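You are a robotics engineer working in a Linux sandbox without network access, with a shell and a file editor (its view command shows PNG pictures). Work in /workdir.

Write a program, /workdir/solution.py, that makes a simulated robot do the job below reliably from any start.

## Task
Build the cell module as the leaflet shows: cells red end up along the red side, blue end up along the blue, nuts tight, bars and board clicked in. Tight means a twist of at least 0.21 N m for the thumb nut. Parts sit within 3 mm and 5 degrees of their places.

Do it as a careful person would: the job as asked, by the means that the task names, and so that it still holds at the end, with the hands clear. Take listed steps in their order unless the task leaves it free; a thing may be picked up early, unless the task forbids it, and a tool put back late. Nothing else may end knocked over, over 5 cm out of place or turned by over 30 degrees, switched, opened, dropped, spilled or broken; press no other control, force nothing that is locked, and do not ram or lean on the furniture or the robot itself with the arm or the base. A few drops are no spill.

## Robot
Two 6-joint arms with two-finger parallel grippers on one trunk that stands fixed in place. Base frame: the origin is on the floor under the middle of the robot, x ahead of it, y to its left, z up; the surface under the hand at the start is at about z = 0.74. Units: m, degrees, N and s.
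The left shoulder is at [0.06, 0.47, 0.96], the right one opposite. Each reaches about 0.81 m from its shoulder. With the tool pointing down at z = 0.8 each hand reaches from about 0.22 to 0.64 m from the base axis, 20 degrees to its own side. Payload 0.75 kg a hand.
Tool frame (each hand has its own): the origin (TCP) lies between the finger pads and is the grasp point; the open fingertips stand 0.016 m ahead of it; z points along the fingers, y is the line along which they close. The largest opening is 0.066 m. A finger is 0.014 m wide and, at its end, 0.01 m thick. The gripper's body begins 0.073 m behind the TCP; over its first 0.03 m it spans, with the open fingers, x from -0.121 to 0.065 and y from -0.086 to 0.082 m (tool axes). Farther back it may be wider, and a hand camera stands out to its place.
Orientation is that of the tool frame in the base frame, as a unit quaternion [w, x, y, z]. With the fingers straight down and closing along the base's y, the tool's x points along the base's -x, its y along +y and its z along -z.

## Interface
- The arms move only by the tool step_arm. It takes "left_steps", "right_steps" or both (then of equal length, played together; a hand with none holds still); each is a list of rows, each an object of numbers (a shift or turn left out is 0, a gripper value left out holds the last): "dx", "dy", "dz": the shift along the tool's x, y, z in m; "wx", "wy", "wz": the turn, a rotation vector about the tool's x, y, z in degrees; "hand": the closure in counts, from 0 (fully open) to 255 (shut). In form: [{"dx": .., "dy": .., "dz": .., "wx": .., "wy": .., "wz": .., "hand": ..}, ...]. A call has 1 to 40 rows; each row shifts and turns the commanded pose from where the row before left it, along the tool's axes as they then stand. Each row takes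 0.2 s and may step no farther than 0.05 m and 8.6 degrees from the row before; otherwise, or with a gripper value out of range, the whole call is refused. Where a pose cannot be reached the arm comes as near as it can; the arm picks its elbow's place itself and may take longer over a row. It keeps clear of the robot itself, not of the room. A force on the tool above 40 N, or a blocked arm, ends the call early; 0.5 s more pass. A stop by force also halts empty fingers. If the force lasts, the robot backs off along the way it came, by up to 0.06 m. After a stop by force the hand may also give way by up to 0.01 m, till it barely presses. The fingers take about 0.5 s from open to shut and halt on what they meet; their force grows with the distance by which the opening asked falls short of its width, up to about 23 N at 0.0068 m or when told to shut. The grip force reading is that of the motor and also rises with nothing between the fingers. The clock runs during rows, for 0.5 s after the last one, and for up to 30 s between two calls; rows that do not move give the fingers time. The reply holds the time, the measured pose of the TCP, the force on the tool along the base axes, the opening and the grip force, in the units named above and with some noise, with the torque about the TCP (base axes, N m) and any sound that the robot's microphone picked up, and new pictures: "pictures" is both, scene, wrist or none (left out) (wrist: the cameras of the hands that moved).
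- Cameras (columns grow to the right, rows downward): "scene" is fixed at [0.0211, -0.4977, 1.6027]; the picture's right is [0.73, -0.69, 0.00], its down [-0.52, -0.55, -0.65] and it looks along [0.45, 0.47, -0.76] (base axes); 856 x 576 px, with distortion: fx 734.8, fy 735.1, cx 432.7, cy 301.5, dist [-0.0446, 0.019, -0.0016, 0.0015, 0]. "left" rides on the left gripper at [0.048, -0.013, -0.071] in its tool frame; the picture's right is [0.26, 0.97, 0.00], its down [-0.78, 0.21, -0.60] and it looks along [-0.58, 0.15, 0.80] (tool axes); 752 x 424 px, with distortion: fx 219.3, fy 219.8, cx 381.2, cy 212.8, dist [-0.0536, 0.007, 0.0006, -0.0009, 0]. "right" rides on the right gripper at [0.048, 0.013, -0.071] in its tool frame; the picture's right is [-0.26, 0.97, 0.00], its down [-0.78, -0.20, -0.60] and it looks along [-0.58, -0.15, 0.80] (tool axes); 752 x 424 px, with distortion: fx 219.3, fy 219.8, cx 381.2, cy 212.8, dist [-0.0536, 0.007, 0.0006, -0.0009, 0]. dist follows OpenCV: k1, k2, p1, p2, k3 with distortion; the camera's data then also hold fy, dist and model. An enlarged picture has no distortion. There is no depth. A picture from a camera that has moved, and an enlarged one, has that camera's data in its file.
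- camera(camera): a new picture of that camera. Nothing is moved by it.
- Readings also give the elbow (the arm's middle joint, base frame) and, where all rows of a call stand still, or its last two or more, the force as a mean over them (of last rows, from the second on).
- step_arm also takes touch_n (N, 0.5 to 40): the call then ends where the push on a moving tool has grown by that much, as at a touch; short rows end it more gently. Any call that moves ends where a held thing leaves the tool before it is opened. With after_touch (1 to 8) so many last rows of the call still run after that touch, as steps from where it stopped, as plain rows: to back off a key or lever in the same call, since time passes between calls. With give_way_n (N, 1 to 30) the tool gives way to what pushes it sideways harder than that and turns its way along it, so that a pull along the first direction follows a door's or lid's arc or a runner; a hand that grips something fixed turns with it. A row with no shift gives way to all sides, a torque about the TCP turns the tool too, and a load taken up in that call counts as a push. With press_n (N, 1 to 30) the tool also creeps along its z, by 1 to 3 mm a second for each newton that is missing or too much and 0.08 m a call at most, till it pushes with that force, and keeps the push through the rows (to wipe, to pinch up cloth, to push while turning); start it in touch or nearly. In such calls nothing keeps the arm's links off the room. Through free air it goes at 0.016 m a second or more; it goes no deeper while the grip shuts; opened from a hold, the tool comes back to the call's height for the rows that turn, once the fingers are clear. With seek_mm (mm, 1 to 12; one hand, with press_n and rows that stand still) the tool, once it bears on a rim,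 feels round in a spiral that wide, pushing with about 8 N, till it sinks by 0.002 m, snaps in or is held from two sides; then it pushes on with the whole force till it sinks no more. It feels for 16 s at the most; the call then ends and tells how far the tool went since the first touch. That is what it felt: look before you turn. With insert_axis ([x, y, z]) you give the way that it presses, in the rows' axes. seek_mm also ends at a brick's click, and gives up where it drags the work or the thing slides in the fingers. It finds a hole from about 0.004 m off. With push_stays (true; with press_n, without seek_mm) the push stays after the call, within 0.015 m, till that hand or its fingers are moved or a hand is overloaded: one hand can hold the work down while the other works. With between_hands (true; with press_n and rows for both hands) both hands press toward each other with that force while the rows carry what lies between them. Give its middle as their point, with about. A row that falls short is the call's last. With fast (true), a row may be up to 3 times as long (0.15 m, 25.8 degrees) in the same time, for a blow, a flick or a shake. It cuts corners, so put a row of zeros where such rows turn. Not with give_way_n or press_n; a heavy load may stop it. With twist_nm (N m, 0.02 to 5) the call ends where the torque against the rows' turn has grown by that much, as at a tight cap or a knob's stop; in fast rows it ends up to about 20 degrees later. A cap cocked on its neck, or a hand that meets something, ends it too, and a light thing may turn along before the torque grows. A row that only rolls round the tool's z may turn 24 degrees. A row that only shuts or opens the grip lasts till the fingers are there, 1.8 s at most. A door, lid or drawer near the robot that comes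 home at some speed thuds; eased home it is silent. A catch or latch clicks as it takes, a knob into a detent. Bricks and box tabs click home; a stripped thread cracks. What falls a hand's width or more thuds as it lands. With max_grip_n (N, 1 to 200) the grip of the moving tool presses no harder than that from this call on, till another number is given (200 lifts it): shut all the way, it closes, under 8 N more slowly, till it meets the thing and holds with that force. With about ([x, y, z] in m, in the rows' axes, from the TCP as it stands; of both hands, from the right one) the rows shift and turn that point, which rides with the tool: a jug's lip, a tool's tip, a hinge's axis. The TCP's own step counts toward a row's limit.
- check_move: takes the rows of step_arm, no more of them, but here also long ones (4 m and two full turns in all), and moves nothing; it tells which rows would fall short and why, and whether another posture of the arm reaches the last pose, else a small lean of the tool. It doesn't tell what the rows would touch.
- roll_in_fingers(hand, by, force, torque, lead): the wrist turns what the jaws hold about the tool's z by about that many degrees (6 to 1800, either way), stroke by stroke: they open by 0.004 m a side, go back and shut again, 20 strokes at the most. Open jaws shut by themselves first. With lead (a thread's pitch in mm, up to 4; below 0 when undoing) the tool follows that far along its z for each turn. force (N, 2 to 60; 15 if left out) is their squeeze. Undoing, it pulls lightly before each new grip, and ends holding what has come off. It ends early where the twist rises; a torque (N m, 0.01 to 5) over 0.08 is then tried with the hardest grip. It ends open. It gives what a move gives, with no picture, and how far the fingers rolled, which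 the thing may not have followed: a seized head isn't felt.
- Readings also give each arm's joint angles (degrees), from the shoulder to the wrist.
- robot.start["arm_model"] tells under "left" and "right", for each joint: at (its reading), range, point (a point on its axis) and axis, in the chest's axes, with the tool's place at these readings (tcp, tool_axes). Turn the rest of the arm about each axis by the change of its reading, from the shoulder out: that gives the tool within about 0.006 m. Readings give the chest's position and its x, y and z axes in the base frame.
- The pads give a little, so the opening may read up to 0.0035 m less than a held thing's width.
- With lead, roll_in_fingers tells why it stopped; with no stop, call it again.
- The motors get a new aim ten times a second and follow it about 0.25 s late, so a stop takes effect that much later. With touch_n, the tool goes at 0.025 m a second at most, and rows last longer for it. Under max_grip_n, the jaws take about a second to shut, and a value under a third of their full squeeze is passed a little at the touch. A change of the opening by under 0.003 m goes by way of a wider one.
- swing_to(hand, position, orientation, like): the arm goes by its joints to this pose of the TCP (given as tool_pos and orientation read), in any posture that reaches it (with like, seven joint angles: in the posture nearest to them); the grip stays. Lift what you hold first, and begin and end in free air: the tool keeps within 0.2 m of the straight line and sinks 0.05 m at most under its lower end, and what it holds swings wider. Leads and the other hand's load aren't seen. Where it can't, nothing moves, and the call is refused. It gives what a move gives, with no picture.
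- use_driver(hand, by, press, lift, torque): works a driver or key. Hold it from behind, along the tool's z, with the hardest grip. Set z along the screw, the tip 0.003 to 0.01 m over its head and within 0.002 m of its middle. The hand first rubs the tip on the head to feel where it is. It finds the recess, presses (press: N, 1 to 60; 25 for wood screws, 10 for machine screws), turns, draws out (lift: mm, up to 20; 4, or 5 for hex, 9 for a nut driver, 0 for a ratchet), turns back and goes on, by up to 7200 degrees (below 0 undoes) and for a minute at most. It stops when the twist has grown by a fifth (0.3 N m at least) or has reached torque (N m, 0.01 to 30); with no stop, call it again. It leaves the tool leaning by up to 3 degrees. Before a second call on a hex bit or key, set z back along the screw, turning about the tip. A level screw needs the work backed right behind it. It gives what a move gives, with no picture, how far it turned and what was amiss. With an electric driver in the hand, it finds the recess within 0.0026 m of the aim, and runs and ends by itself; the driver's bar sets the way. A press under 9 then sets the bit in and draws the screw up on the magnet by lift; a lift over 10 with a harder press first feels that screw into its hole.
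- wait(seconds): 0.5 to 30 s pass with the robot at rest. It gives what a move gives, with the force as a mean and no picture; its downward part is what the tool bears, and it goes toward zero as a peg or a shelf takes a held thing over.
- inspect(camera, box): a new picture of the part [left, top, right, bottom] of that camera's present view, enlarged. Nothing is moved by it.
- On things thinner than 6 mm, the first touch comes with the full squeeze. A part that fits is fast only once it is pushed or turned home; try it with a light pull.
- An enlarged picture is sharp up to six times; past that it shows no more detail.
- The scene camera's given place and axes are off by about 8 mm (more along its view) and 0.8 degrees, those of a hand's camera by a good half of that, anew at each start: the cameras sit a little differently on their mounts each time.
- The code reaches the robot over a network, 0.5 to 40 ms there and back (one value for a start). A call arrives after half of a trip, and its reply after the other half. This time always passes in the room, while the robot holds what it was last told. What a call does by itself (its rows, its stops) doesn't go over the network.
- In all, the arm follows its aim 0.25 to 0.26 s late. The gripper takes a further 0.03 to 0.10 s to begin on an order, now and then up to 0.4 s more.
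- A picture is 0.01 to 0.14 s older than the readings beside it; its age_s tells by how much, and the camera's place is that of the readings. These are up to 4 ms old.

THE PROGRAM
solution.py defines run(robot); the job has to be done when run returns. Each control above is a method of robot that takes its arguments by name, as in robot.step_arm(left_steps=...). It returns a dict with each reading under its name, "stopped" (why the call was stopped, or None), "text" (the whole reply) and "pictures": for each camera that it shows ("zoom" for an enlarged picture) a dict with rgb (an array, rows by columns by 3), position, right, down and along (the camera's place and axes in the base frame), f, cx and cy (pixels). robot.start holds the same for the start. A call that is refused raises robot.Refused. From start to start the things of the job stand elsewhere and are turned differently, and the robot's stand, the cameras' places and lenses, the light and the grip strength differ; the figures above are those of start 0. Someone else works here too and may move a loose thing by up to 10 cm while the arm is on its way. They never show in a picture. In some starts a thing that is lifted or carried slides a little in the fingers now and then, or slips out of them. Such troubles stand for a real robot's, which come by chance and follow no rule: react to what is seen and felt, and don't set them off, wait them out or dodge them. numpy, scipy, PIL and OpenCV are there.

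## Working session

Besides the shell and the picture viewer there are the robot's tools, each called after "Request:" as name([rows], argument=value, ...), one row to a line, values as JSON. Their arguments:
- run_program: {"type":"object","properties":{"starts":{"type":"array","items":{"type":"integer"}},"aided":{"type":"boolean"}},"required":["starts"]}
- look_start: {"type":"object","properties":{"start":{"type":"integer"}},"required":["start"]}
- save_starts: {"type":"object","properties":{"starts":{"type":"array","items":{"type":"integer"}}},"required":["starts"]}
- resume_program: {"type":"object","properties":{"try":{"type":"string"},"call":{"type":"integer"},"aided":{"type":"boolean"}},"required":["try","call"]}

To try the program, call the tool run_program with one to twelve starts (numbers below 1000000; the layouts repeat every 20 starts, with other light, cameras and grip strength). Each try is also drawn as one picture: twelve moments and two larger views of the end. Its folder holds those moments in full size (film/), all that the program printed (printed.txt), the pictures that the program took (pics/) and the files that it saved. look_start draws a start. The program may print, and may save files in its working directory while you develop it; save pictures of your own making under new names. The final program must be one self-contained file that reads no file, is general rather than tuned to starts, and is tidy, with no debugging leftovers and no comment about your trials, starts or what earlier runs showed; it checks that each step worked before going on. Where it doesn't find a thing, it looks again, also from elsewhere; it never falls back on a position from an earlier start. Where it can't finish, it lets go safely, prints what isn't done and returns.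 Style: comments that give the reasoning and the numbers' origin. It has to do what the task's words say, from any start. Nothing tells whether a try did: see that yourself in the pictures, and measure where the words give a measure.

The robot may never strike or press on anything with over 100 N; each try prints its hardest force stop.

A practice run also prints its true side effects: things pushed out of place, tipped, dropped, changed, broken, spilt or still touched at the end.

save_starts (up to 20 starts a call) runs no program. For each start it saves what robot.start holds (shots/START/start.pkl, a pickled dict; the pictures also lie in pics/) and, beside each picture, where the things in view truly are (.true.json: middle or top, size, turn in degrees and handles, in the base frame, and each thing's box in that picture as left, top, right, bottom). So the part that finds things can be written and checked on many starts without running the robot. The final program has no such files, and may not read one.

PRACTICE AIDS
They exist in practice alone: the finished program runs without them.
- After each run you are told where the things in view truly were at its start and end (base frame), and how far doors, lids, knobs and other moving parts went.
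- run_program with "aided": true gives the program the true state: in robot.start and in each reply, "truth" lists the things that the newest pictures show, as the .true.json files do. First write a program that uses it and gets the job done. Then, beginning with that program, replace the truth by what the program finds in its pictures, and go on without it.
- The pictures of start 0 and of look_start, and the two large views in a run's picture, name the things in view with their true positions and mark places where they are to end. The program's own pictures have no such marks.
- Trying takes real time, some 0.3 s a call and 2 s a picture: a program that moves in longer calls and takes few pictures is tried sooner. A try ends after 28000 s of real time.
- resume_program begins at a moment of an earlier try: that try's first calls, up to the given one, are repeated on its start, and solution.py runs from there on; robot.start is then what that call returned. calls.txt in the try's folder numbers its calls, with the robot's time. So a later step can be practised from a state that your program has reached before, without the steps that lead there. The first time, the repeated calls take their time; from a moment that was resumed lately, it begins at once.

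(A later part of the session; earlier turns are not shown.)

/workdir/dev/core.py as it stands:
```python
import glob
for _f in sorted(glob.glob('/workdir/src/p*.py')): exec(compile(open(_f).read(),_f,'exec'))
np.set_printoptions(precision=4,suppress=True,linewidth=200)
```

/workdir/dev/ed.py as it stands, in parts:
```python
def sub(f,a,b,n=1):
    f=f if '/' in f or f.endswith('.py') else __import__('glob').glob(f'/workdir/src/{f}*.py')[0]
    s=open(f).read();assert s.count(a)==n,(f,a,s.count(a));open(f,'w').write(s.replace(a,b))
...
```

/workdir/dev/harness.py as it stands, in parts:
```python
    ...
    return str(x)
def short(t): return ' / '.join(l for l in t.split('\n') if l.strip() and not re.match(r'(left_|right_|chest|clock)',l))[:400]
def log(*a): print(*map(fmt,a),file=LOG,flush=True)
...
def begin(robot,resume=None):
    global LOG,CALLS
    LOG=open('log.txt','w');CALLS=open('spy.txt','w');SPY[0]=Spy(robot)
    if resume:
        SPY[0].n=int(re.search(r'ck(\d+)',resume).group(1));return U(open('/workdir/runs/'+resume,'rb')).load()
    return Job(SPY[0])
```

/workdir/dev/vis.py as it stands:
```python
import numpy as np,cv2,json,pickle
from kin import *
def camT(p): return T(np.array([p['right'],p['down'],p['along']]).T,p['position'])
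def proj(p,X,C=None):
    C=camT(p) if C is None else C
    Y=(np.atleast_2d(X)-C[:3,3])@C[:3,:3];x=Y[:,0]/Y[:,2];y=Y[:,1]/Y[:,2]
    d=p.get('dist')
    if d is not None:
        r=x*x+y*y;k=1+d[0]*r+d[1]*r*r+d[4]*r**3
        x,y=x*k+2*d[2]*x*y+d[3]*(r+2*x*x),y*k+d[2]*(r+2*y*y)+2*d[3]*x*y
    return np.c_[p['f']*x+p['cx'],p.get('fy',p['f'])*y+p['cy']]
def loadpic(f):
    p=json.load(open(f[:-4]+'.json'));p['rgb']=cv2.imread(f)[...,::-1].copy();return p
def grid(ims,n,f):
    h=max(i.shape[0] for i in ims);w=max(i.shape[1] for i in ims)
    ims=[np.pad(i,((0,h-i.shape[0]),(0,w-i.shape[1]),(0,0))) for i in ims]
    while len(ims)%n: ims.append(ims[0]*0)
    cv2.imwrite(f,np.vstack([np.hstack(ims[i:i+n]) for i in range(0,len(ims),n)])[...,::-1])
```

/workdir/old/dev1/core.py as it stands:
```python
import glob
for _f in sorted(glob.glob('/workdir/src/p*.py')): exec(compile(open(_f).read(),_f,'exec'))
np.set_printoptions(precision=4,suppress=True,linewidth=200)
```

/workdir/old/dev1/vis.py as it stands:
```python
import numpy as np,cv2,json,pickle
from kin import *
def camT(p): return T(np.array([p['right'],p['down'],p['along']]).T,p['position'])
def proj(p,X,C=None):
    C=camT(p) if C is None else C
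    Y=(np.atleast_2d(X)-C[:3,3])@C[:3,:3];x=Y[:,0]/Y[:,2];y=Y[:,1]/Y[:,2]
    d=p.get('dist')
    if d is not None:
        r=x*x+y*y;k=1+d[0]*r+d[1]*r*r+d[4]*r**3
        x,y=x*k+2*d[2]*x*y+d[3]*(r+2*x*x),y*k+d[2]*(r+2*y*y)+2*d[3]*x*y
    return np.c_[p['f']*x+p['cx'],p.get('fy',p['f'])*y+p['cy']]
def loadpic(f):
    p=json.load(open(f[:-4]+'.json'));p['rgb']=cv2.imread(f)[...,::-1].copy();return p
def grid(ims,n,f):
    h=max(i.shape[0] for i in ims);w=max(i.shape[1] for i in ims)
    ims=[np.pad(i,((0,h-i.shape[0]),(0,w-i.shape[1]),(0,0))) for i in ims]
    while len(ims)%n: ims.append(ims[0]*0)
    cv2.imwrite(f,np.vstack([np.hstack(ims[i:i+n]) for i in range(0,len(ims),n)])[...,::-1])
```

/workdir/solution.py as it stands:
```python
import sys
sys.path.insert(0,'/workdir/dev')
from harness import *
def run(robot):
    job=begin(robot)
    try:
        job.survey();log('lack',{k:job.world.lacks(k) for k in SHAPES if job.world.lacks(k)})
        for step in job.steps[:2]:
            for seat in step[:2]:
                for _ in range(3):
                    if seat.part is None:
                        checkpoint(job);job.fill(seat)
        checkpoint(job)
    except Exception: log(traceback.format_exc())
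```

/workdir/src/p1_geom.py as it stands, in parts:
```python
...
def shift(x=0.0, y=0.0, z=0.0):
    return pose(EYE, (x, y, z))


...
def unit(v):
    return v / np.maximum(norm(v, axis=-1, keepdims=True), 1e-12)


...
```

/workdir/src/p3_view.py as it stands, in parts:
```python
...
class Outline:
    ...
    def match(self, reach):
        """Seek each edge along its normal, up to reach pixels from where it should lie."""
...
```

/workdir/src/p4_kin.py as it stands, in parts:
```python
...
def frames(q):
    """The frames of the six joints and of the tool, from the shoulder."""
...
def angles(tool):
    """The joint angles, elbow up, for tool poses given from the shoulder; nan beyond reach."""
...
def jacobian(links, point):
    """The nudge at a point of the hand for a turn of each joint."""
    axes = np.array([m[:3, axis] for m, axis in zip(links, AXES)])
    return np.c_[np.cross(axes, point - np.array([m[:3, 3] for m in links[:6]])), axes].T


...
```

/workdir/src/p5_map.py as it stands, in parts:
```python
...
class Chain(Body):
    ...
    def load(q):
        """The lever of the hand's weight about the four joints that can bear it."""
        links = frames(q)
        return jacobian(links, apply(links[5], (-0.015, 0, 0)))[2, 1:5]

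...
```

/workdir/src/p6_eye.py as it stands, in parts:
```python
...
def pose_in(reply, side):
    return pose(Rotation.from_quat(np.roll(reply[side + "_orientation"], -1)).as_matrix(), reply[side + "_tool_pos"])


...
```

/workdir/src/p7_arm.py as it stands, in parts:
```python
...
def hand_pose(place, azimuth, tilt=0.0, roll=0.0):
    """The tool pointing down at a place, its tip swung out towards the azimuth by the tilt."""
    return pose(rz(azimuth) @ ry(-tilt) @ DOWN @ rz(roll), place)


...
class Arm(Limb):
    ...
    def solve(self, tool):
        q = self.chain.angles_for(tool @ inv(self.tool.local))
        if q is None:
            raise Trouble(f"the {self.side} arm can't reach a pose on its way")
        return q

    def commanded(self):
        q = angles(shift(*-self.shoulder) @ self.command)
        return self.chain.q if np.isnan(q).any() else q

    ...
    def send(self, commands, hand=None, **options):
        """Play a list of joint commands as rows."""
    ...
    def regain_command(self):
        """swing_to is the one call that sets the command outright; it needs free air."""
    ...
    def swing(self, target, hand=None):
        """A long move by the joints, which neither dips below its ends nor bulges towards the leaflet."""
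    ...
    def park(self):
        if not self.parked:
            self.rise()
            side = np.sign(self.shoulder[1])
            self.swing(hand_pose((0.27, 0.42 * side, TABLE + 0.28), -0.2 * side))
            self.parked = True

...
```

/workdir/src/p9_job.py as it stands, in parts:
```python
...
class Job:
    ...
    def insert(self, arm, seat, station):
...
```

```bash
cd /workdir; cat src/p9_job.py; cat dev/o.py dev/ed.py; ls runs runs/008_start0 | head -80
```

```text
# ---------------------------------------------------------------- the job

# The part of a hand camera's picture that looks between and past the fingers.
BOX = (150, 0, 610, 259)


class Seat:
    """A part's place in the module: its upright pose on the holder, and how it goes in."""

    def __init__(self, kind, place, depth, force, inverted=False):
        self.kind, self.local, self.inverted = kind, shift(*np.array(place) * MM), inverted
        self.depth, self.force, self.part = depth * MM, force, None


def leaflet_steps():
    """The leaflet's steps, in order; the seats within one step may be filled in any order."""
    return [
        [Seat("strip", (0, 0, 5.7), 13.1, 6)],
        [Seat("cell", (x, -SOCKETS_Y, 5.7), 13.1, 6) for x in SOCKETS_X],
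        [Seat("cell", (x, SOCKETS_Y, 5.7), 13.1, 6, inverted=True) for x in SOCKETS_X],
        [Seat("top", (0, 0, 67.3), 20.7, 8)],
        [Seat("nut", (s * STUDS_X, 0, 80.2), 15.8, 4) for s in SIDES],
        [Seat("red bar", (0, -FRAMES_Y, 80.2), 4.8, 20), Seat("blue bar", (0, FRAMES_Y, 80.2), 4.8, 20)],
        [Seat("board", (0, 0, 89), 10, 20)],
    ]


def stances(part):
    """The ways to take a part as if it stood upright, each with whether that is on its head."""
    if part.kind != "cell":
        return [(part.pose, False)]
    return [(where, inverted) for where, inverted in ((part.pose, False), (part.pose @ FLIP, True))
            if where[2, 2] > -0.5]


class Job:
    def __init__(self, robot):
        self.robot, self.world, self.steps = robot, Map(), leaflet_steps()
        self.arms = [Arm(robot, self.world, side) for side in ("left", "right")]
        self.arms[0].other, self.arms[1].other = self.arms[::-1]

    @property
    def holder(self):
        return self.world.parts("holder")[0]

    def loose(self, kind):
        return [part for part in self.world.parts(kind) if part.parent is None]

    def note(self, *words):
        pass

    # ------------------------------------------------------------ looking

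    def look(self, arm, fallen=False):
        return self.world.study(arm.view_of(arm.picture(BOX)), fallen)

    def look_at(self, arm, spot, distance, roll):
        tool = arm.viewpoint(np.array([*spot[:2], TABLE]), distance, roll)
        if tool is not None:
            arm.travel(tool, 0, hand=None if arm.held else WIDEST)
        return tool is not None

    def survey(self):
        """Five views from each hand cover its half of the table and calibrate its arm."""
        for arm in self.arms[::-1]:
            side = np.sign(arm.shoulder[1])
            for n, (x, y, distance, roll) in enumerate((
                    (0.37, 0.04, 0.36, 0), (0.6, 0.04, 0.36, 30), (0.57, 0.33, 0.35, -45),
                    (0.38, 0.33, 0.36, -100), (0.45, 0.14, 0.3, 80))):
                if self.look_at(arm, (x, side * y), distance, side * roll * DEG):
                    view = arm.view_of(arm.picture(BOX))
                    if n in (0, 3):
                        arm.find_mount(view)
                    self.world.study(view)

    # ------------------------------------------------------------ taking and leaving

    def take(self, arm, part, inverted, station, grasp):
        tool = station.best(arm, grasp)[1]
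        opening = grasp.opening(tool, station.where, True)
        frame = FLIP if inverted else np.eye(4)
        way = inv(part.pose) @ tool
        arm.travel(tool, 0.11, hand=WIDEST)
        self.look(arm)
        self.need(part)
        arm.descend(part.pose @ way, 0.036, 0.11, hand=opening)
        self.look(arm)
        self.need(part)
        arm.descend(part.pose @ way, 0, 0.036, pace=0.008)
        error = gap(part.pose @ way, arm.tool.pose)
        if norm(error[:3]) > 2.2 * MM:
            arm.trim(part.pose @ way, within=1.3 * MM, tries=2)
        off = apply(inv(arm.tool.pose) @ part.pose @ frame, grasp.pinch) - apply(inv(grasp.local), grasp.pinch)
        arm.grip(0)
        self.note("took", part.kind, error, off, arm.opening)
        if abs(arm.opening - grasp.width + MM) > 4 * MM:
            arm.grip(opening)
            raise Trouble(f"the {part.kind} wasn't between the fingers")
        self.hold(arm, part, grasp, inverted, off)
        arm.descend(arm.tool.pose, 0.03, 0, pace=0.008)

    def hold(self, arm, part, grasp, inverted, off):
        """The jaws centre the part and square it up; along the pads it stays where it stood."""
        arm.held, arm.grasp, arm.inverted = part, grasp, inverted
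        local = shift(off[0], 0, off[2]) @ inv(grasp.local) @ (FLIP if inverted else np.eye(4))
        self.world.attach(part, arm.tool, local, np.zeros((6, 6)))
        self.loosen_held(arm, (1.2, 0.4, 1.2), (1.2, 2.5, 2))

    def loosen_held(self, arm, millimetres, degrees):
        lever = carry(arm.held.local[:3, 3] - PINCH)
        self.world.loosen(arm.held, lever @ spread(*np.multiply(millimetres, MM), *np.multiply(degrees, DEG)) @ lever.T)

    def need(self, part):
        if part not in self.world.parts():
            raise Trouble(f"the {part.kind} was no longer where it had been seen")

    def aim(self, arm, where):
        """The tool pose that has the held part, taken as upright, at this pose."""
        return where @ inv(arm.held.local @ (FLIP if arm.inverted else np.eye(4)))

    def let_go(self, arm, parent):
        part, arm.held = arm.held, None
        self.world.rebase(part, parent)
        self.world.loosen(part, spread(*[0.7 * MM] * 3, *[DEG] * 3))
        arm.grip(arm.grasp.width + 5.5 * MM)
        arm.glide(arm.lifted(arm.tool.pose, 0.035), pace=0.008, free=False)
        arm.regain_command()
        return part

    def set_down(self, arm, station):
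        where = station.best(arm, arm.grasp)[1] @ inv(arm.grasp.local)
        arm.travel(self.aim(arm, where), 0.05)
        self.look(arm)
        arm.descend(self.aim(arm, where), 4 * MM, 0.05)
        self.note(arm.press(3)["text"], gap(self.aim(arm, where), arm.tool.pose))
        part = self.let_go(arm, None)
        self.world.attach(part, None, pose(where[:3, :3], [*part.pose[:2, 3], TABLE]) @ (FLIP if arm.inverted else np.eye(4)),
                          flat_doubt(part.kind, 2 * MM, 2 * DEG))
        self.look(arm)

    def insert(self, arm, seat, station):
        local = inv(self.holder.pose) @ station.best(arm, arm.grasp)[1] @ inv(arm.grasp.local)

        def aim(aside=0.0):
            return self.aim(arm, self.holder.pose @ shift(y=aside) @ local)

        # A cell passes the ledge of the cooling strip's pad 3 mm out from its socket.
        aside = 3 * MM * np.sign(seat.local[1, 3]) if seat.kind == "cell" else 0
        high = 0.075 if seat.kind == "cell" else seat.depth + 0.03
        arm.travel(aim(aside), high)
        self.look(arm)
        arm.descend(aim(aside), seat.depth + 8 * MM, high)
        self.look(arm)
        foot = apply(inv(aim()) @ self.holder.pose @ local, np.zeros(3))
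        arm.glide(shift(z=seat.depth + 4 * MM) @ aim())
        arm.trim(shift(z=seat.depth + 4 * MM) @ aim(), foot, within=0.8 * MM, tries=3)
        self.note("above", gap(aim() @ shift(*foot), arm.tool.pose @ shift(*foot)))
        self.note(arm.press(seat.force, seek=4)["text"], gap(aim() @ shift(*foot), arm.tool.pose @ shift(*foot)))
        self.world.loosen(self.holder, flat_doubt("holder", 1.5 * MM, DEG))
        self.loosen_held(arm, (1.2, 0.4, 1.2), (1.2, 2.5, 2))
        self.look(arm)
        self.note("in", gap(self.holder.pose @ local, arm.held.pose @ (FLIP if arm.inverted else np.eye(4))))
        seat.part = self.let_go(arm, self.holder)
        self.look(arm)
        self.note("left", gap(self.holder.pose @ local, seat.part.pose @ (FLIP if arm.inverted else np.eye(4))))

    # ------------------------------------------------------------ routes

    def spots(self, part):
        """Free poses in the middle of the table at which a part can be left for a better grasp."""
        others = [p for p in self.world.parts() if p is not part]
        yaws = (0,) if part.kind in ROUND else np.arange(0, 360 // len(alike(part.kind)), 30) * DEG
        for x, y in itertools.product(np.arange(0.34, 0.57, 0.03), np.arange(-0.36, 0.37, 0.03)):
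            room = min(p.distance(np.array([[x, y, TABLE + 0.01]]))[0] for p in others)
            if room > np.abs(part.shape.points[:, :2]).max() + 0.03:
                yield from (pose(rz(yaw), (x, y, TABLE)) for yaw in yaws)

    def by_way_of_table(self, part, arms, before, seat_station):
        """The best spot to leave a part at, for these arms and the stations that they serve first."""
        others, listed, best = self.world.solids(but=[part]), [], (np.inf,)
        for where in self.spots(part):
            leave, take = Station(part.kind, where, others, 0.03, False), Station(part.kind, where, others, 0.03, False)
            listed.append((least(arms, before + [leave]) + least(self.arms, [take, seat_station]), leave, take))
        for bound, leave, take in sorted(listed, key=lambda entry: entry[0])[:8]:
            if bound < best[0]:
                cost, arm, grasp = choose(arms, before + [leave])
                cost += choose(self.arms, [take, seat_station])[0]
                if cost < best[0]:
                    best = (cost, arm, grasp, leave)
        return best

    def fill(self, seat):
        """One leg of bringing a part to its seat."""
        solids = self.world.solids()
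        target = Station(seat.kind, self.holder.pose @ seat.local, solids, seat.depth + 0.012, False)
        ideal = choose(self.arms, [target])[0]
        sources = [(part, inverted, Station(part.kind, where, self.world.solids(but=[part]), 0.03, True))
                   for part in self.loose(seat.kind) for where, inverted in stances(part)]
        ready = [source for source in sources if source[1] == seat.inverted]
        ready.sort(key=lambda source: least(self.arms, [source[2], target]))
        direct = min((choose(self.arms, [source[2], target]) + source for source in ready[:3]), key=lambda r: r[0])
        cost, arm, grasp, part, inverted, source = direct
        relay = (np.inf,)
        if cost > ideal + 4:
            part, inverted, source = min(ready, key=lambda source: least(self.arms, [source[2]]))
            relay = self.by_way_of_table(part, self.arms, [source], target)
        self.note("plan", seat.kind, ideal, cost, relay[0])
        if relay[0] + 3 < cost:
            cost, arm, grasp, leave = relay
            self.note(arm.side, grasp.tilt, leave.where[:3, 3])
            self.take(arm, part, inverted, source, grasp)
            self.set_down(arm, leave)
        else:
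            cost, arm, grasp, part, inverted, source = direct
            self.note(arm.side, grasp.tilt)
            self.take(arm, part, inverted, source, grasp)
            self.insert(arm, seat, target)
import sys,cv2,numpy as np,glob
from vis import grid
d=glob.glob(f'/workdir/runs/{sys.argv[1]}_start{sys.argv[2]}')[0]
ims=[cv2.imread(f'{d}/o{int(n):04d}.jpg')[...,::-1] for n in sys.argv[3:]]
grid(ims,2,'/workdir/v/a.png')
def sub(f,a,b,n=1):
    f=f if '/' in f or f.endswith('.py') else __import__('glob').glob(f'/workdir/src/{f}*.py')[0]
    s=open(f).read();assert s.count(a)==n,(f,a,s.count(a));open(f,'w').write(s.replace(a,b))
def cut(f,a,b,new):
    f=f if '/' in f or f.endswith('.py') else __import__('glob').glob(f'/workdir/src/{f}*.py')[0]
    s=open(f).read();assert s.count(a)==1,(f,a,s.count(a));i=s.index(a);j=s.index(b,i+1) if b else len(s);open(f,'w').write(s[:i]+new+s[j:])
runs:
002_start1
003_start1
004_start0
005_start1
005_start12
005_start4
005_start9
006_start0
007_start0
007_start13
007_start15
007_start18
007_start2
007_start3
007_start6
007_start9
008_start0
008_start1
008_start3
008_start6

runs/008_start0:
calls.txt
ck0024.pkl
ck0049.pkl
ck0074.pkl
film
film.png
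log.txt
o0005.jpg
o0007.jpg
o0009.jpg
o0011.jpg
o0013.jpg
o0016.jpg
o0018.jpg
o0020.jpg
o0022.jpg
o0024.jpg
o0027.jpg
o0029.jpg
o0037.jpg
o0039.jpg
o0045.jpg
o0049.jpg
o0055.jpg
o0057.jpg
o0064.jpg
o0066.jpg
o0070.jpg
o0074.jpg
pics
printed.txt
solution.py
spy.txt
```

View /workdir/runs/008_start0/film.png

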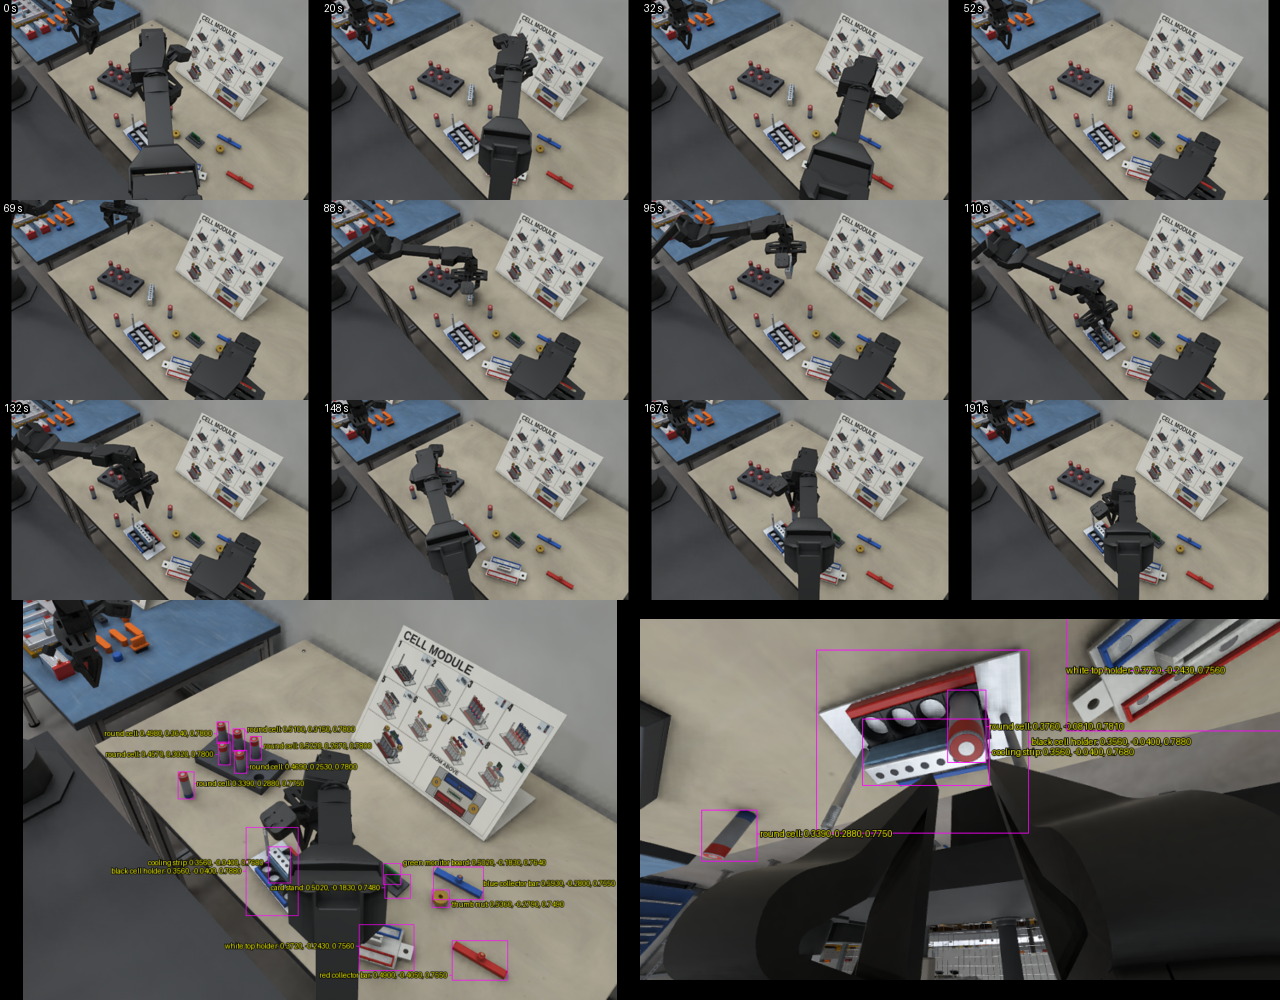

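```bash
cd /workdir; cat runs/008_start0/log.txt | cut -c1-260; cat runs/008_start0/spy.txt | cut -c1-200 | sed -n 1,60p; ls v | head -50
```

```text
   look#5 9 +holder=1.00/0.98/1.0 +strip=0.88/0.87/0.9 +blue bar=0.98/0.98/0.9 +board=0.94/1.00/1.0 +nut=0.92/1.00/1.0 +nut=1.00/0.99/1.0 +cell=0.98/0.92/1.0 +cell=0.98/0.94/0.9 
   look#7 5 +leaflet=0.76/0.84/1.0 
   look#9 6 +red bar=0.97/1.00/1.0 
   look#11 6 +top=1.00/0.98/0.9 
   look#13 7 
   look#16 10 +rack=0.97/0.93/0.7 +cell=1.00/0.95/1.0 +cell=1.00/1.01/1.0 +cell=0.73/0.88/0.9 
   look#18 4 
   look#20 7 +cell=1.00/0.93/1.0 +cell=0.95/0.97/1.0 +cell=0.83/0.95/1.0 +cell=0.97/0.85/1.0 
   look#22 6 
   look#24 6 
lack {}
CHECKPOINT 24
24 t=80 plan strip 0.3566 2.773 inf
24 t=80 left -8
   look#27 3 
   look#29 2 strip=0.64/0.92/1.0 
31 t=91 took strip [-0.4 0.5 0.4|-0.2 0.0 0.2] (0.1 -0.6 -0.3) 0.0246
   look#37 3 strip=0.82/0.83/0.7 
   look#39 2 strip=0.97/0.92/0.6 
43 t=113 above [0.3 -1.2 -13.6|-0.1 -0.1 0.2]
  !#44 left joints allow a turn about the tool's z of: [310.0, -30.0] / the left tool went since the first touch: [0.0001, -0.0021, -0.0036] / stopped in row 8 (left hand): it sank and bears again, or is held from two sides; the commanded pose is now the measu
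44 t=122 left joints allow a turn about the tool's z of: [310.0, -30.0] / the left tool went since the first touch: [0.0001, -0.0021, -0.0036] / stopped in row 8 (left hand): it sank and bears again, or is held from two sides; the commanded pose is now the mea
   look#45 2 strip=0.86/0.91/0.6 
45 t=122 in [-1.6 -1.7 -5.3|-1.7 0.6 -0.0]
   look#49 3 
49 t=126 left [-0.5 0.7 -5.1|1.3 -0.4 -0.2]
CHECKPOINT 49
49 t=126 plan cell 1.711 2.438 inf
49 t=126 right 16
   look#55 9 strip=0.25/0.31/0.5 
   look#57 4 strip=0.39/0.76/0.3 
59 t=158 took cell [0.5 -1.0 -0.9|-0.3 0.3 -0.0] (0.7 -1.1 0.8) 0.02
   look#64 3 strip=0.58/0.92/0.7 cell=0.91/0.35/0.7 
   look#66 3 strip=0.42/0.99/0.3 cell=0.94/0.95/0.6 
68 t=173 above [-0.2 -0.1 -17.5|-0.2 -0.0 -0.1]
  !#69 right joints allow a turn about the tool's z of: [300.0, -40.0] / the right tool went since the first touch: [-0.0006, -0.0063, -0.0147] / stopped in row 8 (right hand): it sank and bears again, or is held from two sides; the commanded pose is now the m
69 t=186 right joints allow a turn about the tool's z of: [300.0, -40.0] / the right tool went since the first touch: [-0.0006, -0.0063, -0.0147] / stopped in row 8 (right hand): it sank and bears again, or is held from two sides; the commanded pose is now the
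   look#70 3 top=0.68/0.83/0.2 cell=0.69/0.71/0.5 
70 t=186 in [-4.7 1.8 -1.9|-0.4 2.3 -0.5]
   look#74 3 strip=0.46/0.96/0.6 
74 t=191 left [-4.6 1.7 -1.5|0.3 3.3 -0.3]
CHECKPOINT 74
74 t=191 plan cell inf inf inf
Traceback (most recent call last):
  File "solution.py", line 12, in run
    checkpoint(job);job.fill(seat)
                    ~~~~~~~~^^^^^^
  File "/workdir/src/p9_job.py", line 217, in fill
    self.note(arm.side, grasp.tilt)
              ^^^^^^^^
AttributeError: 'NoneType' object has no attribute 'side'

  #1 t=1 swing_to l 0  [0.3141, 0.1634, 1.107] F [-0.8, 1.7, 2.9] w 0.0661 
  #2 t=6 step_arm l 24  [0.2667, 0.42, 1.0194] F [7.8, -2.8, 5.0] w 0.0661 left joints allow a turn about the tool's z of: [170.0, -170.0]
  #3 t=7 swing_to r 0  [0.3153, -0.1598, 1.0964] F [0.6, 1.0, 4.2] w 0.066 
  #4 t=10 step_arm r 10  [0.3426, -0.0636, 1.0131] F [-10.2, -14.9, -5.0] w 0.066 right joints allow a turn about the tool's z of: [170.0, -170.0]
  #6 t=20 step_arm r 8  [0.5192, -0.1173, 1.0022] F [-17.2, -14.0, -5.5] w 0.066 right joints allow a turn about the tool's z of: [200.0, -140.0]
  #8 t=27 step_arm r 18  [0.54, -0.3127, 1.0059] F [23.2, 7.9, 5.1] w 0.066 right joints allow a turn about the tool's z of: [120.0, -220.0]
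  #10 t=32 step_arm r 10  [0.4193, -0.2768, 1.0153] F [15.9, 8.3, 2.8] w 0.066 right joints allow a turn about the tool's z of: [70.0, -280.0]
  #12 t=42 step_arm r 34  [0.4707, -0.1581, 0.9646] F [-13.7, -11.7, -2.7] w 0.066 right joints allow a turn about the tool's z of: [250.0, -90.0]
  #14 t=52 step_arm r 33  [0.2684, -0.4248, 1.0235] F [7.4, 2.4, 4.9] w 0.066 right joints allow a turn about the tool's z of: [170.0, -170.0]
  #15 t=58 step_arm l 31  [0.3426, 0.0627, 1.0111] F [-9.6, 15.3, -5.6] w 0.0661 left joints allow a turn about the tool's z of: [170.0, -170.0]
  #17 t=63 step_arm l 8  [0.5279, 0.1099, 0.9972] F [-4.0, 2.8, 1.0] w 0.0661 left joints allow a turn about the tool's z of: [140.0, -200.0]
  #19 t=68 step_arm l 18  [0.5428, 0.3004, 1.0032] F [16.6, -5.6, 0.7] w 0.0661 left joints allow a turn about the tool's z of: [220.0, -120.0]
  #21 t=72 step_arm l 11  [0.4277, 0.2701, 1.0127] F [14.5, -8.3, 2.3] w 0.0661 left joints allow a turn about the tool's z of: [280.0, -60.0]
  #23 t=80 step_arm l 34  [0.4688, 0.1467, 0.9629] F [-14.2, 11.5, -3.4] w 0.0661 left joints allow a turn about the tool's z of: [90.0, -250.0]
  #25 t=83 step_arm l 7  [0.5261, 0.1016, 0.9501] F [-4.8, 4.8, 1.4] w 0.0661 left joints allow a turn about the tool's z of: [80.0, -260.0]
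  #26 t=85 step_arm l 4  [0.5239, 0.1021, 0.8884] F [-17.6, 15.7, -2.0] w 0.0661 left joints allow a turn about the tool's z of: [80.0, -260.0]
  #28 t=88 step_arm l 8  [0.5251, 0.1053, 0.8099] F [-16.2, 14.7, 1.2] w 0.0382 left joints allow a turn about the tool's z of: [80.0, -260.0]
  #30 t=90 step_arm l 6  [0.5256, 0.1013, 0.7799] F [-2.7, 2.5, 3.3] w 0.0382 left joints allow a turn about the tool's z of: [80.0, -260.0]
  #31 t=91 step_arm l 1  [0.5256, 0.1012, 0.7797] F [-5.5, 4.8, 5.8] w 0.0246 left joints allow a turn about the tool's z of: [80.0, -260.0]
  #32 t=92 step_arm l 5  [0.5264, 0.0995, 0.8038] F [20.5, -19.6, -8.0] w 0.0246 left joints allow a turn about the tool's z of: [80.0, -260.0]
  #33 t=95 step_arm l 10  [0.524, 0.102, 0.9475] F [-12.6, 12.3, -6.4] w 0.0246 left joints allow a turn about the tool's z of: [80.0, -260.0]
  #34 t=104 step_arm l 40  [0.3628, -0.0316, 0.9447] F [-0.1, -1.0, -5.0] w 0.0246 left joints allow a turn about the tool's z of: [310.0, -40.0]
  #35 t=105 step_arm l 3  [0.3543, -0.0368, 0.9427] F [14.9, -25.1, 1.4] w 0.0246 left joints allow a turn about the tool's z of: [320.0, -20.0]
  #36 t=107 step_arm l 8  [0.357, -0.0418, 0.8279] F [0.2, -0.8, 2.9] w 0.0246 left joints allow a turn about the tool's z of: [320.0, -30.0]
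  #38 t=109 step_arm l 3  [0.3543, -0.0423, 0.7998] F [-1.5, 2.7, 1.0] w 0.0246 left joints allow a turn about the tool's z of: [320.0, -30.0]
  #40 t=110 step_arm l 1  [0.3551, -0.0442, 0.7995] F [-9.2, 17.1, 0.7] w 0.0246 left joints allow a turn about the tool's z of: [320.0, -30.0]
  #41 t=111 step_arm l 1  [0.3528, -0.0416, 0.7941] F [2.7, -3.9, 1.6] w 0.0249 left joints allow a turn about the tool's z of: [310.0, -30.0]
  #42 t=112 step_arm l 1  [0.3529, -0.0413, 0.7937] F [0.6, -0.7, 3.3] w 0.0245 left joints allow a turn about the tool's z of: [320.0, -30.0]
  #43 t=113 step_arm l 1  [0.3537, -0.0406, 0.7925] F [3.7, -7.2, 4.3] w 0.0247 left joints allow a turn about the tool's z of: [320.0, -30.0]
  #44 t=122 step_arm l 8 {'press_n': 6, 'seek_mm': 4} [0.3539, -0.0423, 0.7818] F [7.9, -13.8, 2.8] w 0.0245 left joints allow a turn about the tool's z of: [310.0, -30.0] / the left tool went since t
  #46 t=124 step_arm l 1  [0.3539, -0.0424, 0.7819] F [-0.5, 2.1, 0.0] w 0.0304 left joints allow a turn about the tool's z of: [310.0, -30.0]
  #47 t=125 step_arm l 6  [0.3572, -0.0486, 0.8321] F [1.4, -2.6, -7.2] w 0.0304 left joints allow a turn about the tool's z of: [320.0, -30.0]
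  #48 t=126 swing_to l 0  [0.3567, -0.0469, 0.8275] F [0.1, 0.0, 4.1] w 0.0304 
  #50 t=132 step_arm l 8  [0.3575, -0.047, 0.9427] F [-6.1, 9.6, -5.5] w 0.0304 left joints allow a turn about the tool's z of: [320.0, -20.0]
  #51 t=140 step_arm l 38  [0.2748, 0.4227, 1.0316] F [7.7, -3.2, 3.9] w 0.0304 left joints allow a turn about the tool's z of: [180.0, -170.0]
  #52 t=148 step_arm r 40  [0.342, 0.0611, 0.9527] F [-10.3, -21.8, -4.5] w 0.066 right joints allow a turn about the tool's z of: [150.0, -190.0]
  #53 t=150 step_arm r 3  [0.3238, 0.0841, 0.9403] F [-10.6, -25.2, -4.4] w 0.066 right joints allow a turn about the tool's z of: [150.0, -190.0]
  #54 t=151 step_arm r 3  [0.33, 0.0835, 0.9085] F [12.0, 28.8, 0.3] w 0.066 right joints allow a turn about the tool's z of: [150.0, -190.0]
  #56 t=154 step_arm r 8  [0.3265, 0.0866, 0.8447] F [0.3, 0.4, 4.9] w 0.0338 right joints allow a turn about the tool's z of: [150.0, -200.0]
  #58 t=157 step_arm r 6  [0.326, 0.0864, 0.8077] F [1.0, 4.0, 3.8] w 0.0338 right joints allow a turn about the tool's z of: [150.0, -200.0]
  #59 t=158 step_arm r 1  [0.326, 0.0863, 0.8073] F [-0.1, -1.3, 4.8] w 0.02 right joints allow a turn about the tool's z of: [150.0, -200.0]
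  #60 t=159 step_arm r 5  [0.3241, 0.0849, 0.8291] F [-0.6, 1.7, -9.0] w 0.02 right joints allow a turn about the tool's z of: [150.0, -200.0]
  #61 t=161 step_arm r 8  [0.3237, 0.0828, 0.9509] F [-10.7, -26.2, -5.5] w 0.02 right joints allow a turn about the tool's z of: [150.0, -190.0]
  #62 t=167 step_arm r 27  [0.3848, -0.081, 0.9527] F [14.8, 14.1, -0.4] w 0.02 right joints allow a turn about the tool's z of: [300.0, -40.0]
  #63 t=169 step_arm r 4  [0.3835, -0.0821, 0.8924] F [3.4, 3.3, 4.5] w 0.02 right joints allow a turn about the tool's z of: [300.0, -40.0]
  #65 t=171 step_arm r 6  [0.381, -0.078, 0.8348] F [3.0, 2.2, 4.1] w 0.02 right joints allow a turn about the tool's z of: [300.0, -40.0]
  #67 t=173 step_arm r 1  [0.3782, -0.0783, 0.83] F [14.9, 15.4, -3.3] w 0.02 right joints allow a turn about the tool's z of: [300.0, -40.0]
  #68 t=173 step_arm r 1  [0.3775, -0.0787, 0.8293] F [16.0, 16.5, -7.1] w 0.02 right joints allow a turn about the tool's z of: [300.0, -40.0]
  #69 t=186 step_arm r 8 {'press_n': 6, 'seek_mm': 4} [0.3777, -0.0841, 0.8133] F [3.1, 2.6, 1.9] w 0.02 right joints allow a turn about the tool's z of: [300.0, -40.0] / the right tool went since the
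  #71 t=188 step_arm r 1  [0.3779, -0.084, 0.8133] F [2.8, 2.9, 0.6] w 0.0261 right joints allow a turn about the tool's z of: [300.0, -40.0]
  #72 t=190 step_arm r 6  [0.3807, -0.0808, 0.8594] F [1.3, 2.3, -7.1] w 0.0261 right joints allow a turn about the tool's z of: [300.0, -40.0]
  #73 t=191 swing_to r 0  [0.3801, -0.0812, 0.8563] F [0.7, 1.1, 3.1] w 0.0261 
a.png
b.png
c.png
sc0.png
sc1.png
sc2.png
sc3.png
sc4.png
```

```bash
cd /workdir; cat runs/006_start0/solution.py; python - <<'E'
import pickle,numpy as np
L=pickle.load(open('runs/006_start0/log.pkl','rb'))
print(type(L),len(L)); print(L[0] if not isinstance(L,dict) else L.keys())
E
```

```text
import sys,time,pickle
sys.path.insert(0,'/workdir/dev')
from kin import *
def run(robot):
    log=[];s='right';st={'cmd':pose(robot.start,s)}
    def go(qb,tag,**k):
        qa=ik(s,st['cmd']);n=int(np.ceil(np.abs(qa-qb).max()/np.radians(4)));rr=[]
        for i in range(1,max(n,1)+1):
            C=fk(s,qa+(qb-qa)*i/max(n,1));rr+=rows(st['cmd'],C,.045,8.4);st['cmd']=C
        r=robot.step_arm(right_steps=rr,**k);log.append((tag,qb,{k:v for k,v in r.items() if k!='pictures'}));return r
    q0=ik(s,tool(s,[.38,-.1,.93]));go(q0,'go')
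    for j in range(6):
        for d in [3,*np.arange(2.7,-.1,-.3),*np.arange(.3,2.2,.3)]:
            q=q0.copy();q[j]+=np.radians(d);go(q,f'j{j}')
        for w in (1,3,10):
            r=robot.wait(seconds=w);log.append((f'w{j}',q,{k:v for k,v in r.items() if k!='pictures'}))
        go(q0,'go')
    for z in [*np.arange(.93,.868,-.006),*np.arange(.876,.93,.006)]:
        r=go(ik(s,tool(s,[.38,-.1,z])),'z')
    print(r['text'])
    print(robot.check_move(right_steps=[{'dx':0}]))
    print(robot.check_move(right_steps=[{'dx':-.6}])['text'])
    pickle.dump(log,open('log.pkl','wb'))
<class 'list'> 154
('go', array([8.57735494e-01, 5.00816622e-01, 1.28791672e+00, 0.00000000e+00,
       1.35285931e+00, 5.21301070e-18]), {'stopped': None, 'text': "clock: 3.2\nleft_tool_pos: [0.3137, 0.1636, 1.1092]\nleft_orientation: [-0.003, 0.002, 1.0, 0.006]\nleft_ft_force: [0.3, 1.2, -1.5]\nleft_ft_torque: [-0.14, -0.06, -0.06]\nleft_grip_width: 0.0661\nleft_finger_force: 0.0\nleft_joint angles: [50.4, 9.3, 0.0, 68.6, -0.1, 102.9, 50.2]\nleft_elbow: [0.1279, 0.3862, 1.2451]\nright_tool_pos: [0.3807, -0.0981, 0.9363]\nright_orientation: [0.006, -0.415, 0.91, 0.003]\nright_ft_force: [1.7, 2.1, 5.1]\nright_ft_torque: [-0.13, 0.15, -0.05]\nright_grip_width: 0.066\nright_finger_force: 0.1\nright_joint angles: [49.2, 28.3, 0.0, 73.2, 0.0, 77.9, 0.2]\nright_elbow: [0.1852, -0.3239, 1.1965]\nright joints allow a turn about the tool's z of: [170.0, -170.0]\nchest position: [-0.0002, 0.0, 0.9601]\nchest axes: [[1.0, 0.0, 0.0], [0.0, 1.0, 0.0], [0.0, 0.0, 1.0]]", 'clock': 3.2, 'left_tool_pos': [0.3137, 0.1636, 1.1092], 'left_orientation': [-0.003, 0.002, 1.0, 0.006], 'left_ft_force': [0.3, 1.2, -1.5], 'left_ft_torque': [-0.14, -0.06, -0.06], 'left_grip_width': 0.0661, 'left_finger_force': 0.0, 'left_joint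 angles': [50.4, 9.3, 0.0, 68.6, -0.1, 102.9, 50.2], 'left_elbow': [0.1279, 0.3862, 1.2451], 'right_tool_pos': [0.3807, -0.0981, 0.9363], 'right_orientation': [0.006, -0.415, 0.91, 0.003], 'right_ft_force': [1.7, 2.1, 5.1], 'right_ft_torque': [-0.13, 0.15, -0.05], 'right_grip_width': 0.066, 'right_finger_force': 0.1, 'right_joint angles': [49.2, 28.3, 0.0, 73.2, 0.0, 77.9, 0.2], 'right_elbow': [0.1852, -0.3239, 1.1965], "right joints allow a turn about the tool's z of": [170.0, -170.0], 'chest position': [-0.0002, 0.0, 0.9601], 'chest axes': [[1.0, 0.0, 0.0], [0.0, 1.0, 0.0], [0.0, 0.0, 1.0]]})
```

```bash
cd /workdir; cat > dev/f1.py <<'E'
import sys,pickle;sys.path.insert(0,'dev')
from core import *
L=pickle.load(open('runs/006_start0/log.pkl','rb'))
sh=np.array([0.06,-0.47,0.96])
import pickle as pk
st=pk.load(open('shots/0/start.pkl','rb'));sh=np.add(st['chest position'],st['arm_model']['right']['point'][1])
rows={}
for tag,q,r in L:
    m=angles(shift(*-sh)@pose_in(r,'right'))
    rows.setdefault(tag,[]).append((q/DEG,m/DEG))
for j in range(6):
    a=np.array(rows[f'j{j}']);print(j,np.round(a[:,0,j]-a[:,1,j],2))
a=np.array(rows['z']);print(np.round(a[:,0]-a[:,1],2)[:,[1,2,4]].T)
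E
python dev/f1.py
```

```text
0 [-0.19 -0.12 -0.2  -0.14 -0.2  -0.08 -0.24 -0.17 -0.24  0.02 -0.08  0.24  0.16  0.08  0.15  0.14  0.21  0.24]
1 [ 0.2  -0.12 -0.5  -0.87 -1.13 -1.38 -1.68 -1.49 -1.67 -1.62 -1.39 -1.   -0.66 -0.38 -0.07  0.23  0.54  0.11]
2 [ 0.95  0.69  0.22 -0.06  0.06  0.28  0.48  0.49  0.5   0.39  0.51  0.93  1.18  0.84  0.55  0.76  0.54  0.9 ]
3 [ 0.1  -0.2  -0.14 -0.38 -0.11 -0.41 -0.23 -0.01 -0.37 -0.14 -0.33 -0.09  0.21  0.13  0.17  0.16  0.24  0.24]
4 [-0.11 -0.42 -0.31 -0.61 -0.03 -0.33 -0.24 -0.44 -0.57 -0.76 -0.78 -0.31 -0.01  0.07  0.13  0.15  0.21  0.13]
5 [ 0.02 -0.28 -0.21 -0.26 -0.31 -0.09 -0.28 -0.43 -0.44 -0.41 -0.49 -0.18  0.12 -0.09  0.2   0.25  0.19  0.13]
[[-0.52 -0.17  0.13  0.3   0.32  0.38  0.39  0.18  0.31  0.13  0.14 -0.35 -0.7  -1.18 -1.22 -1.4  -1.34 -1.37 -1.17 -1.11 -1.42]
 [ 0.39  0.62  0.32  0.41  0.5   0.41  0.51  0.72  0.61  0.95  0.79  0.39 -0.26 -0.19 -0.71 -0.64 -0.6  -0.59 -0.95 -1.09 -0.54]
 [-0.08  0.02  0.26  0.11 -0.    0.04 -0.08 -0.18 -0.1  -0.26 -0.11  0.27  0.39  0.2   0.65  0.51  0.4   0.42  0.68  0.76  0.52]]
```

```bash
cd /workdir; cat > solution.py <<'E'
import sys
sys.path.insert(0,'/workdir/dev')
from harness import *
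def run(robot):
    job=begin(robot);L=[]
    rng=np.random.default_rng(int(abs(robot.start['right_tool_pos'][0])*1e4))
    a=job.arms[1];a.other.park();a.regain_command()
    try:
      for k in range(3):
        r=rng.uniform(.36,.55);az=rng.uniform(.4,1.0)
        base=hand_pose(a.shoulder*[1,1,0]+[r*np.cos(az),r*np.sin(az),.89],az,0,rng.uniform(-1,1))
        a.swing(shift(z=.05)@base)
        for rep in range(2):
          for pace,stop in ((.001,.006),(.003,.006),(.006,.006),(.006,.018)):
            a.send([a.solve(shift(z=z)@base) for z in (.015,.03,.045,.06)]);L.append((k,'up',0,0,a.commanded(),a.chain.q,a.reply['right_ft_force']))
            a.send([a.solve(shift(z=z)@base) for z in (.052,.044,.036)]);L.append((k,'first',0,0,a.commanded(),a.chain.q,a.reply['right_ft_force']))
            z=.036
            while z>.001:
                n=round(stop/pace)
                a.send([a.solve(shift(z=z-pace*(i+1))@base) for i in range(n)]);z-=stop
                L.append((k,'down',pace,stop,a.commanded(),a.chain.q,a.reply['right_ft_force']))
    except Exception: log(traceback.format_exc())
    pickle.dump(L,open('L.pkl','wb'))
E
python - <<'E'
import sys;sys.path.insert(0,'/workdir/dev')
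from ed import *
sub('/workdir/dev/harness.py',"not re.match(r'(left_|right_|chest|clock)',l))","not re.match(r'(left_|right_|chest|clock|(left|right) joints allow)',l))")
E
```

```text
(no output)
```

Request:
run_program(starts=[0,1,2])

```text
start 0: the program ran to its end; ended at 213 s after 174 calls; force stops 0; side effects: none; picture: runs/009_start0/film.png
truly, at the start (base frame, m): black cell holder middle [0.356, -0.038, 0.788], turned 84.0 degrees; round cell middle [0.339, 0.288, 0.775], turned 59.0 degrees; round cell middle [0.457, 0.302, 0.78], turned -76.0 degrees; round cell middle [0.469, 0.253, 0.78], turned -76.0 degrees; round cell middle [0.324, 0.088, 0.775], turned -92.0 degrees; round cell middle [0.498, 0.364, 0.78], turned -76.0 degrees; round cell middle [0.51, 0.315, 0.78], turned -76.0 degrees; round cell middle [0.522, 0.267, 0.78], turned -76.0 degrees; round cell middle [0.513, -0.029, 0.775], turned 141.0 degrees; cooling strip middle [0.527, 0.107, 0.762], turned 43.0 degrees; white top holder middle [0.372, -0.243, 0.756], turned -62.0 degrees; thumb nut middle [0.463, -0.114, 0.749], turned 174.0 degrees; red collector bar middle [0.49, -0.405, 0.755], turned 101.0 degrees; thumb nut middle [0.536, -0.279, 0.749], turned -122.0 degrees; blue collector bar middle [0.593, -0.28, 0.755], turned -79.0 degrees; green monitor board middle [0.502, -0.183, 0.764], turned -88.0 degrees
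truly, at the end (base frame, m): black cell holder middle [0.356, -0.038, 0.788], turned 84.0 degrees; round cell middle [0.339, 0.288, 0.775], turned 59.0 degrees; round cell middle [0.457, 0.302, 0.78], turned -76.0 degrees; round cell middle [0.469, 0.253, 0.78], turned -76.0 degrees; round cell middle [0.324, 0.088, 0.775], turned -92.0 degrees; round cell middle [0.498, 0.364, 0.78], turned -76.0 degrees; round cell middle [0.51, 0.315, 0.78], turned -76.0 degrees; round cell middle [0.522, 0.267, 0.78], turned -76.0 degrees; round cell middle [0.513, -0.029, 0.775], turned 141.0 degrees; cooling strip middle [0.527, 0.107, 0.762], turned 43.0 degrees; white top holder middle [0.372, -0.243, 0.756], turned -62.0 degrees; thumb nut middle [0.463, -0.114, 0.749], turned 174.0 degrees; red collector bar middle [0.49, -0.405, 0.755], turned 101.0 degrees; thumb nut middle [0.536, -0.279, 0.749], turned -122.0 degrees; blue collector bar middle [0.593, -0.28, 0.755], turned -79.0 degrees; green monitor board middle [0.502, -0.183, 0.764], turned -88.0 degrees

start 1: the program ran to its end; ended at 209 s after 174 calls; force stops 0; side effects: none; picture: runs/009_start1/film.png
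truly, at the start (base frame, m): black cell holder middle [0.326, 0.051, 0.788], turned -87.0 degrees; round cell middle [0.339, 0.448, 0.775], turned -99.0 degrees; round cell middle [0.352, 0.325, 0.78], turned -90.0 degrees; round cell middle [0.352, 0.275, 0.78], turned -90.0 degrees; round cell middle [0.274, 0.189, 0.775], turned 176.0 degrees; round cell middle [0.538, 0.272, 0.775], turned 90.0 degrees; round cell middle [0.407, 0.325, 0.78], turned -90.0 degrees; round cell middle [0.407, 0.275, 0.78], turned -90.0 degrees; round cell middle [0.41, 0.059, 0.775], turned -147.0 degrees; cooling strip middle [0.561, -0.17, 0.762], turned 160.0 degrees; white top holder middle [0.335, -0.263, 0.756], turned -121.0 degrees; thumb nut middle [0.438, 0.129, 0.749], turned -89.0 degrees; red collector bar middle [0.442, -0.198, 0.755], turned -95.0 degrees; thumb nut middle [0.413, -0.035, 0.749], turned -135.0 degrees; blue collector bar middle [0.53, -0.265, 0.755], turned 83.0 degrees; green monitor board middle [0.495, -0.031, 0.764], turned -96.0 degrees
truly, at the end (base frame, m): black cell holder middle [0.326, 0.051, 0.788], turned -87.0 degrees; round cell middle [0.339, 0.448, 0.775], turned -99.0 degrees; round cell middle [0.352, 0.325, 0.78], turned -90.0 degrees; round cell middle [0.352, 0.275, 0.78], turned -90.0 degrees; round cell middle [0.274, 0.189, 0.775], turned 176.0 degrees; round cell middle [0.538, 0.272, 0.775], turned 90.0 degrees; round cell middle [0.407, 0.325, 0.78], turned -90.0 degrees; round cell middle [0.407, 0.275, 0.78], turned -90.0 degrees; round cell middle [0.41, 0.059, 0.775], turned -147.0 degrees; cooling strip middle [0.561, -0.17, 0.762], turned 160.0 degrees; white top holder middle [0.335, -0.263, 0.756], turned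 -121.0 degrees; thumb nut middle [0.438, 0.129, 0.749], turned -89.0 degrees; red collector bar middle [0.442, -0.198, 0.755], turned -95.0 degrees; thumb nut middle [0.413, -0.035, 0.749], turned -135.0 degrees; blue collector bar middle [0.53, -0.265, 0.755], turned 83.0 degrees; green monitor board middle [0.495, -0.031, 0.764], turned -96.0 degrees

start 2: the program ran to its end; ended at 210 s after 174 calls; force stops 0; side effects: none; picture: runs/009_start2/film.png
truly, at the start (base frame, m): black cell holder middle [0.436, -0.086, 0.788], turned -93.0 degrees; round cell middle [0.378, 0.261, 0.775], turned 169.0 degrees; round cell middle [0.452, 0.225, 0.78], turned -90.0 degrees; round cell middle [0.452, 0.175, 0.78], turned -90.0 degrees; round cell middle [0.501, 0.042, 0.775], turned -5.0 degrees; round cell middle [0.653, 0.225, 0.775], turned -53.0 degrees; round cell middle [0.507, 0.225, 0.78], turned -90.0 degrees; round cell middle [0.507, 0.175, 0.78], turned -90.0 degrees; round cell middle [0.694, -0.072, 0.775], turned 160.0 degrees; cooling strip middle [0.607, 0.145, 0.762], turned -148.0 degrees; white top holder middle [0.431, -0.324, 0.756], turned -90.0 degrees; thumb nut middle [0.609, -0.034, 0.749], turned 128.0 degrees; red collector bar middle [0.522, -0.185, 0.755], turned 90.0 degrees; thumb nut middle [0.615, -0.236, 0.749], turned -76.0 degrees; blue collector bar middle [0.549, -0.418, 0.755], turned 57.0 degrees; green monitor board middle [0.569, -0.161, 0.764], turned -82.0 degrees
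truly, at the end (base frame, m): black cell holder middle [0.436, -0.086, 0.788], turned -93.0 degrees; round cell middle [0.378, 0.261, 0.775], turned 169.0 degrees; round cell middle [0.452, 0.225, 0.78], turned -90.0 degrees; round cell middle [0.452, 0.175, 0.78], turned -90.0 degrees; round cell middle [0.501, 0.042, 0.775], turned -5.0 degrees; round cell middle [0.653, 0.225, 0.775], turned -53.0 degrees; round cell middle [0.507, 0.225, 0.78], turned -90.0 degrees; round cell middle [0.507, 0.175, 0.78], turned -90.0 degrees; round cell middle [0.694, -0.072, 0.775], turned 160.0 degrees; cooling strip middle [0.607, 0.145, 0.762], turned -148.0 degrees; white top holder middle [0.431, -0.324, 0.756], turned -90.0 degrees; thumb nut middle [0.609, -0.034, 0.749], turned 128.0 degrees; red collector bar middle [0.522, -0.185, 0.755], turned 90.0 degrees; thumb nut middle [0.615, -0.236, 0.749], turned -76.0 degrees; blue collector bar middle [0.549, -0.418, 0.755], turned 57.0 degrees; green monitor board middle [0.569, -0.161, 0.764], turned -82.0 degrees
```

```bash
cd /workdir; cat runs/009_start*/log.txt; cat > dev/f2.py <<'E'
import sys,pickle;sys.path.insert(0,'dev')
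from core import *
import matplotlib;matplotlib.use('Agg');import matplotlib.pyplot as plt
fig,ax=plt.subplots(3,9,figsize=(20,9))
res={}
for s in range(3):
  L=pickle.load(open(f'runs/009_start{s}/L.pkl','rb'))
  for k in range(3):
    D=[l for l in L if l[0]==k and l[1]=='down']
    tr=np.array([(l[4]-l[5])/DEG for l in D]);q=np.array([l[5]/DEG for l in D]);key=[(l[2],l[3]) for l in D]
    J=jacobian(frames(D[0][5]),frames(D[0][5])[-1][:3,3]-[0,0,.05]);rad=unit(frames(D[0][5])[-1][:3,3]*[1,1,0])
    for kk in sorted(set(key)):
        m=np.array([x==kk for x in key]);e=(tr[m]*DEG)@J[:3].T/MM
        res.setdefault(kk,[]).append(np.r_[tr[m].std(0),(e@rad).std(),e[:,2].std(),tr[m].mean(0)[[1,2,4]]])
        for i,j in enumerate((1,2,4)): ax[i,s*3+k].plot(q[m,j],tr[m,j],'o',label=str(kk))
ax[0,0].legend();plt.tight_layout();plt.savefig('v/a.png',dpi=75)
for k,v in res.items(): print(k,np.round(np.mean(v,0),2))
E
python dev/f2.py
```

```text
Traceback (most recent call last):
  File "/workdir/dev/f2.py", line 3, in <module>
    import matplotlib;matplotlib.use('Agg');import matplotlib.pyplot as plt
    ^^^^^^^^^^^^^^^^^
ModuleNotFoundError: No module named 'matplotlib'
```

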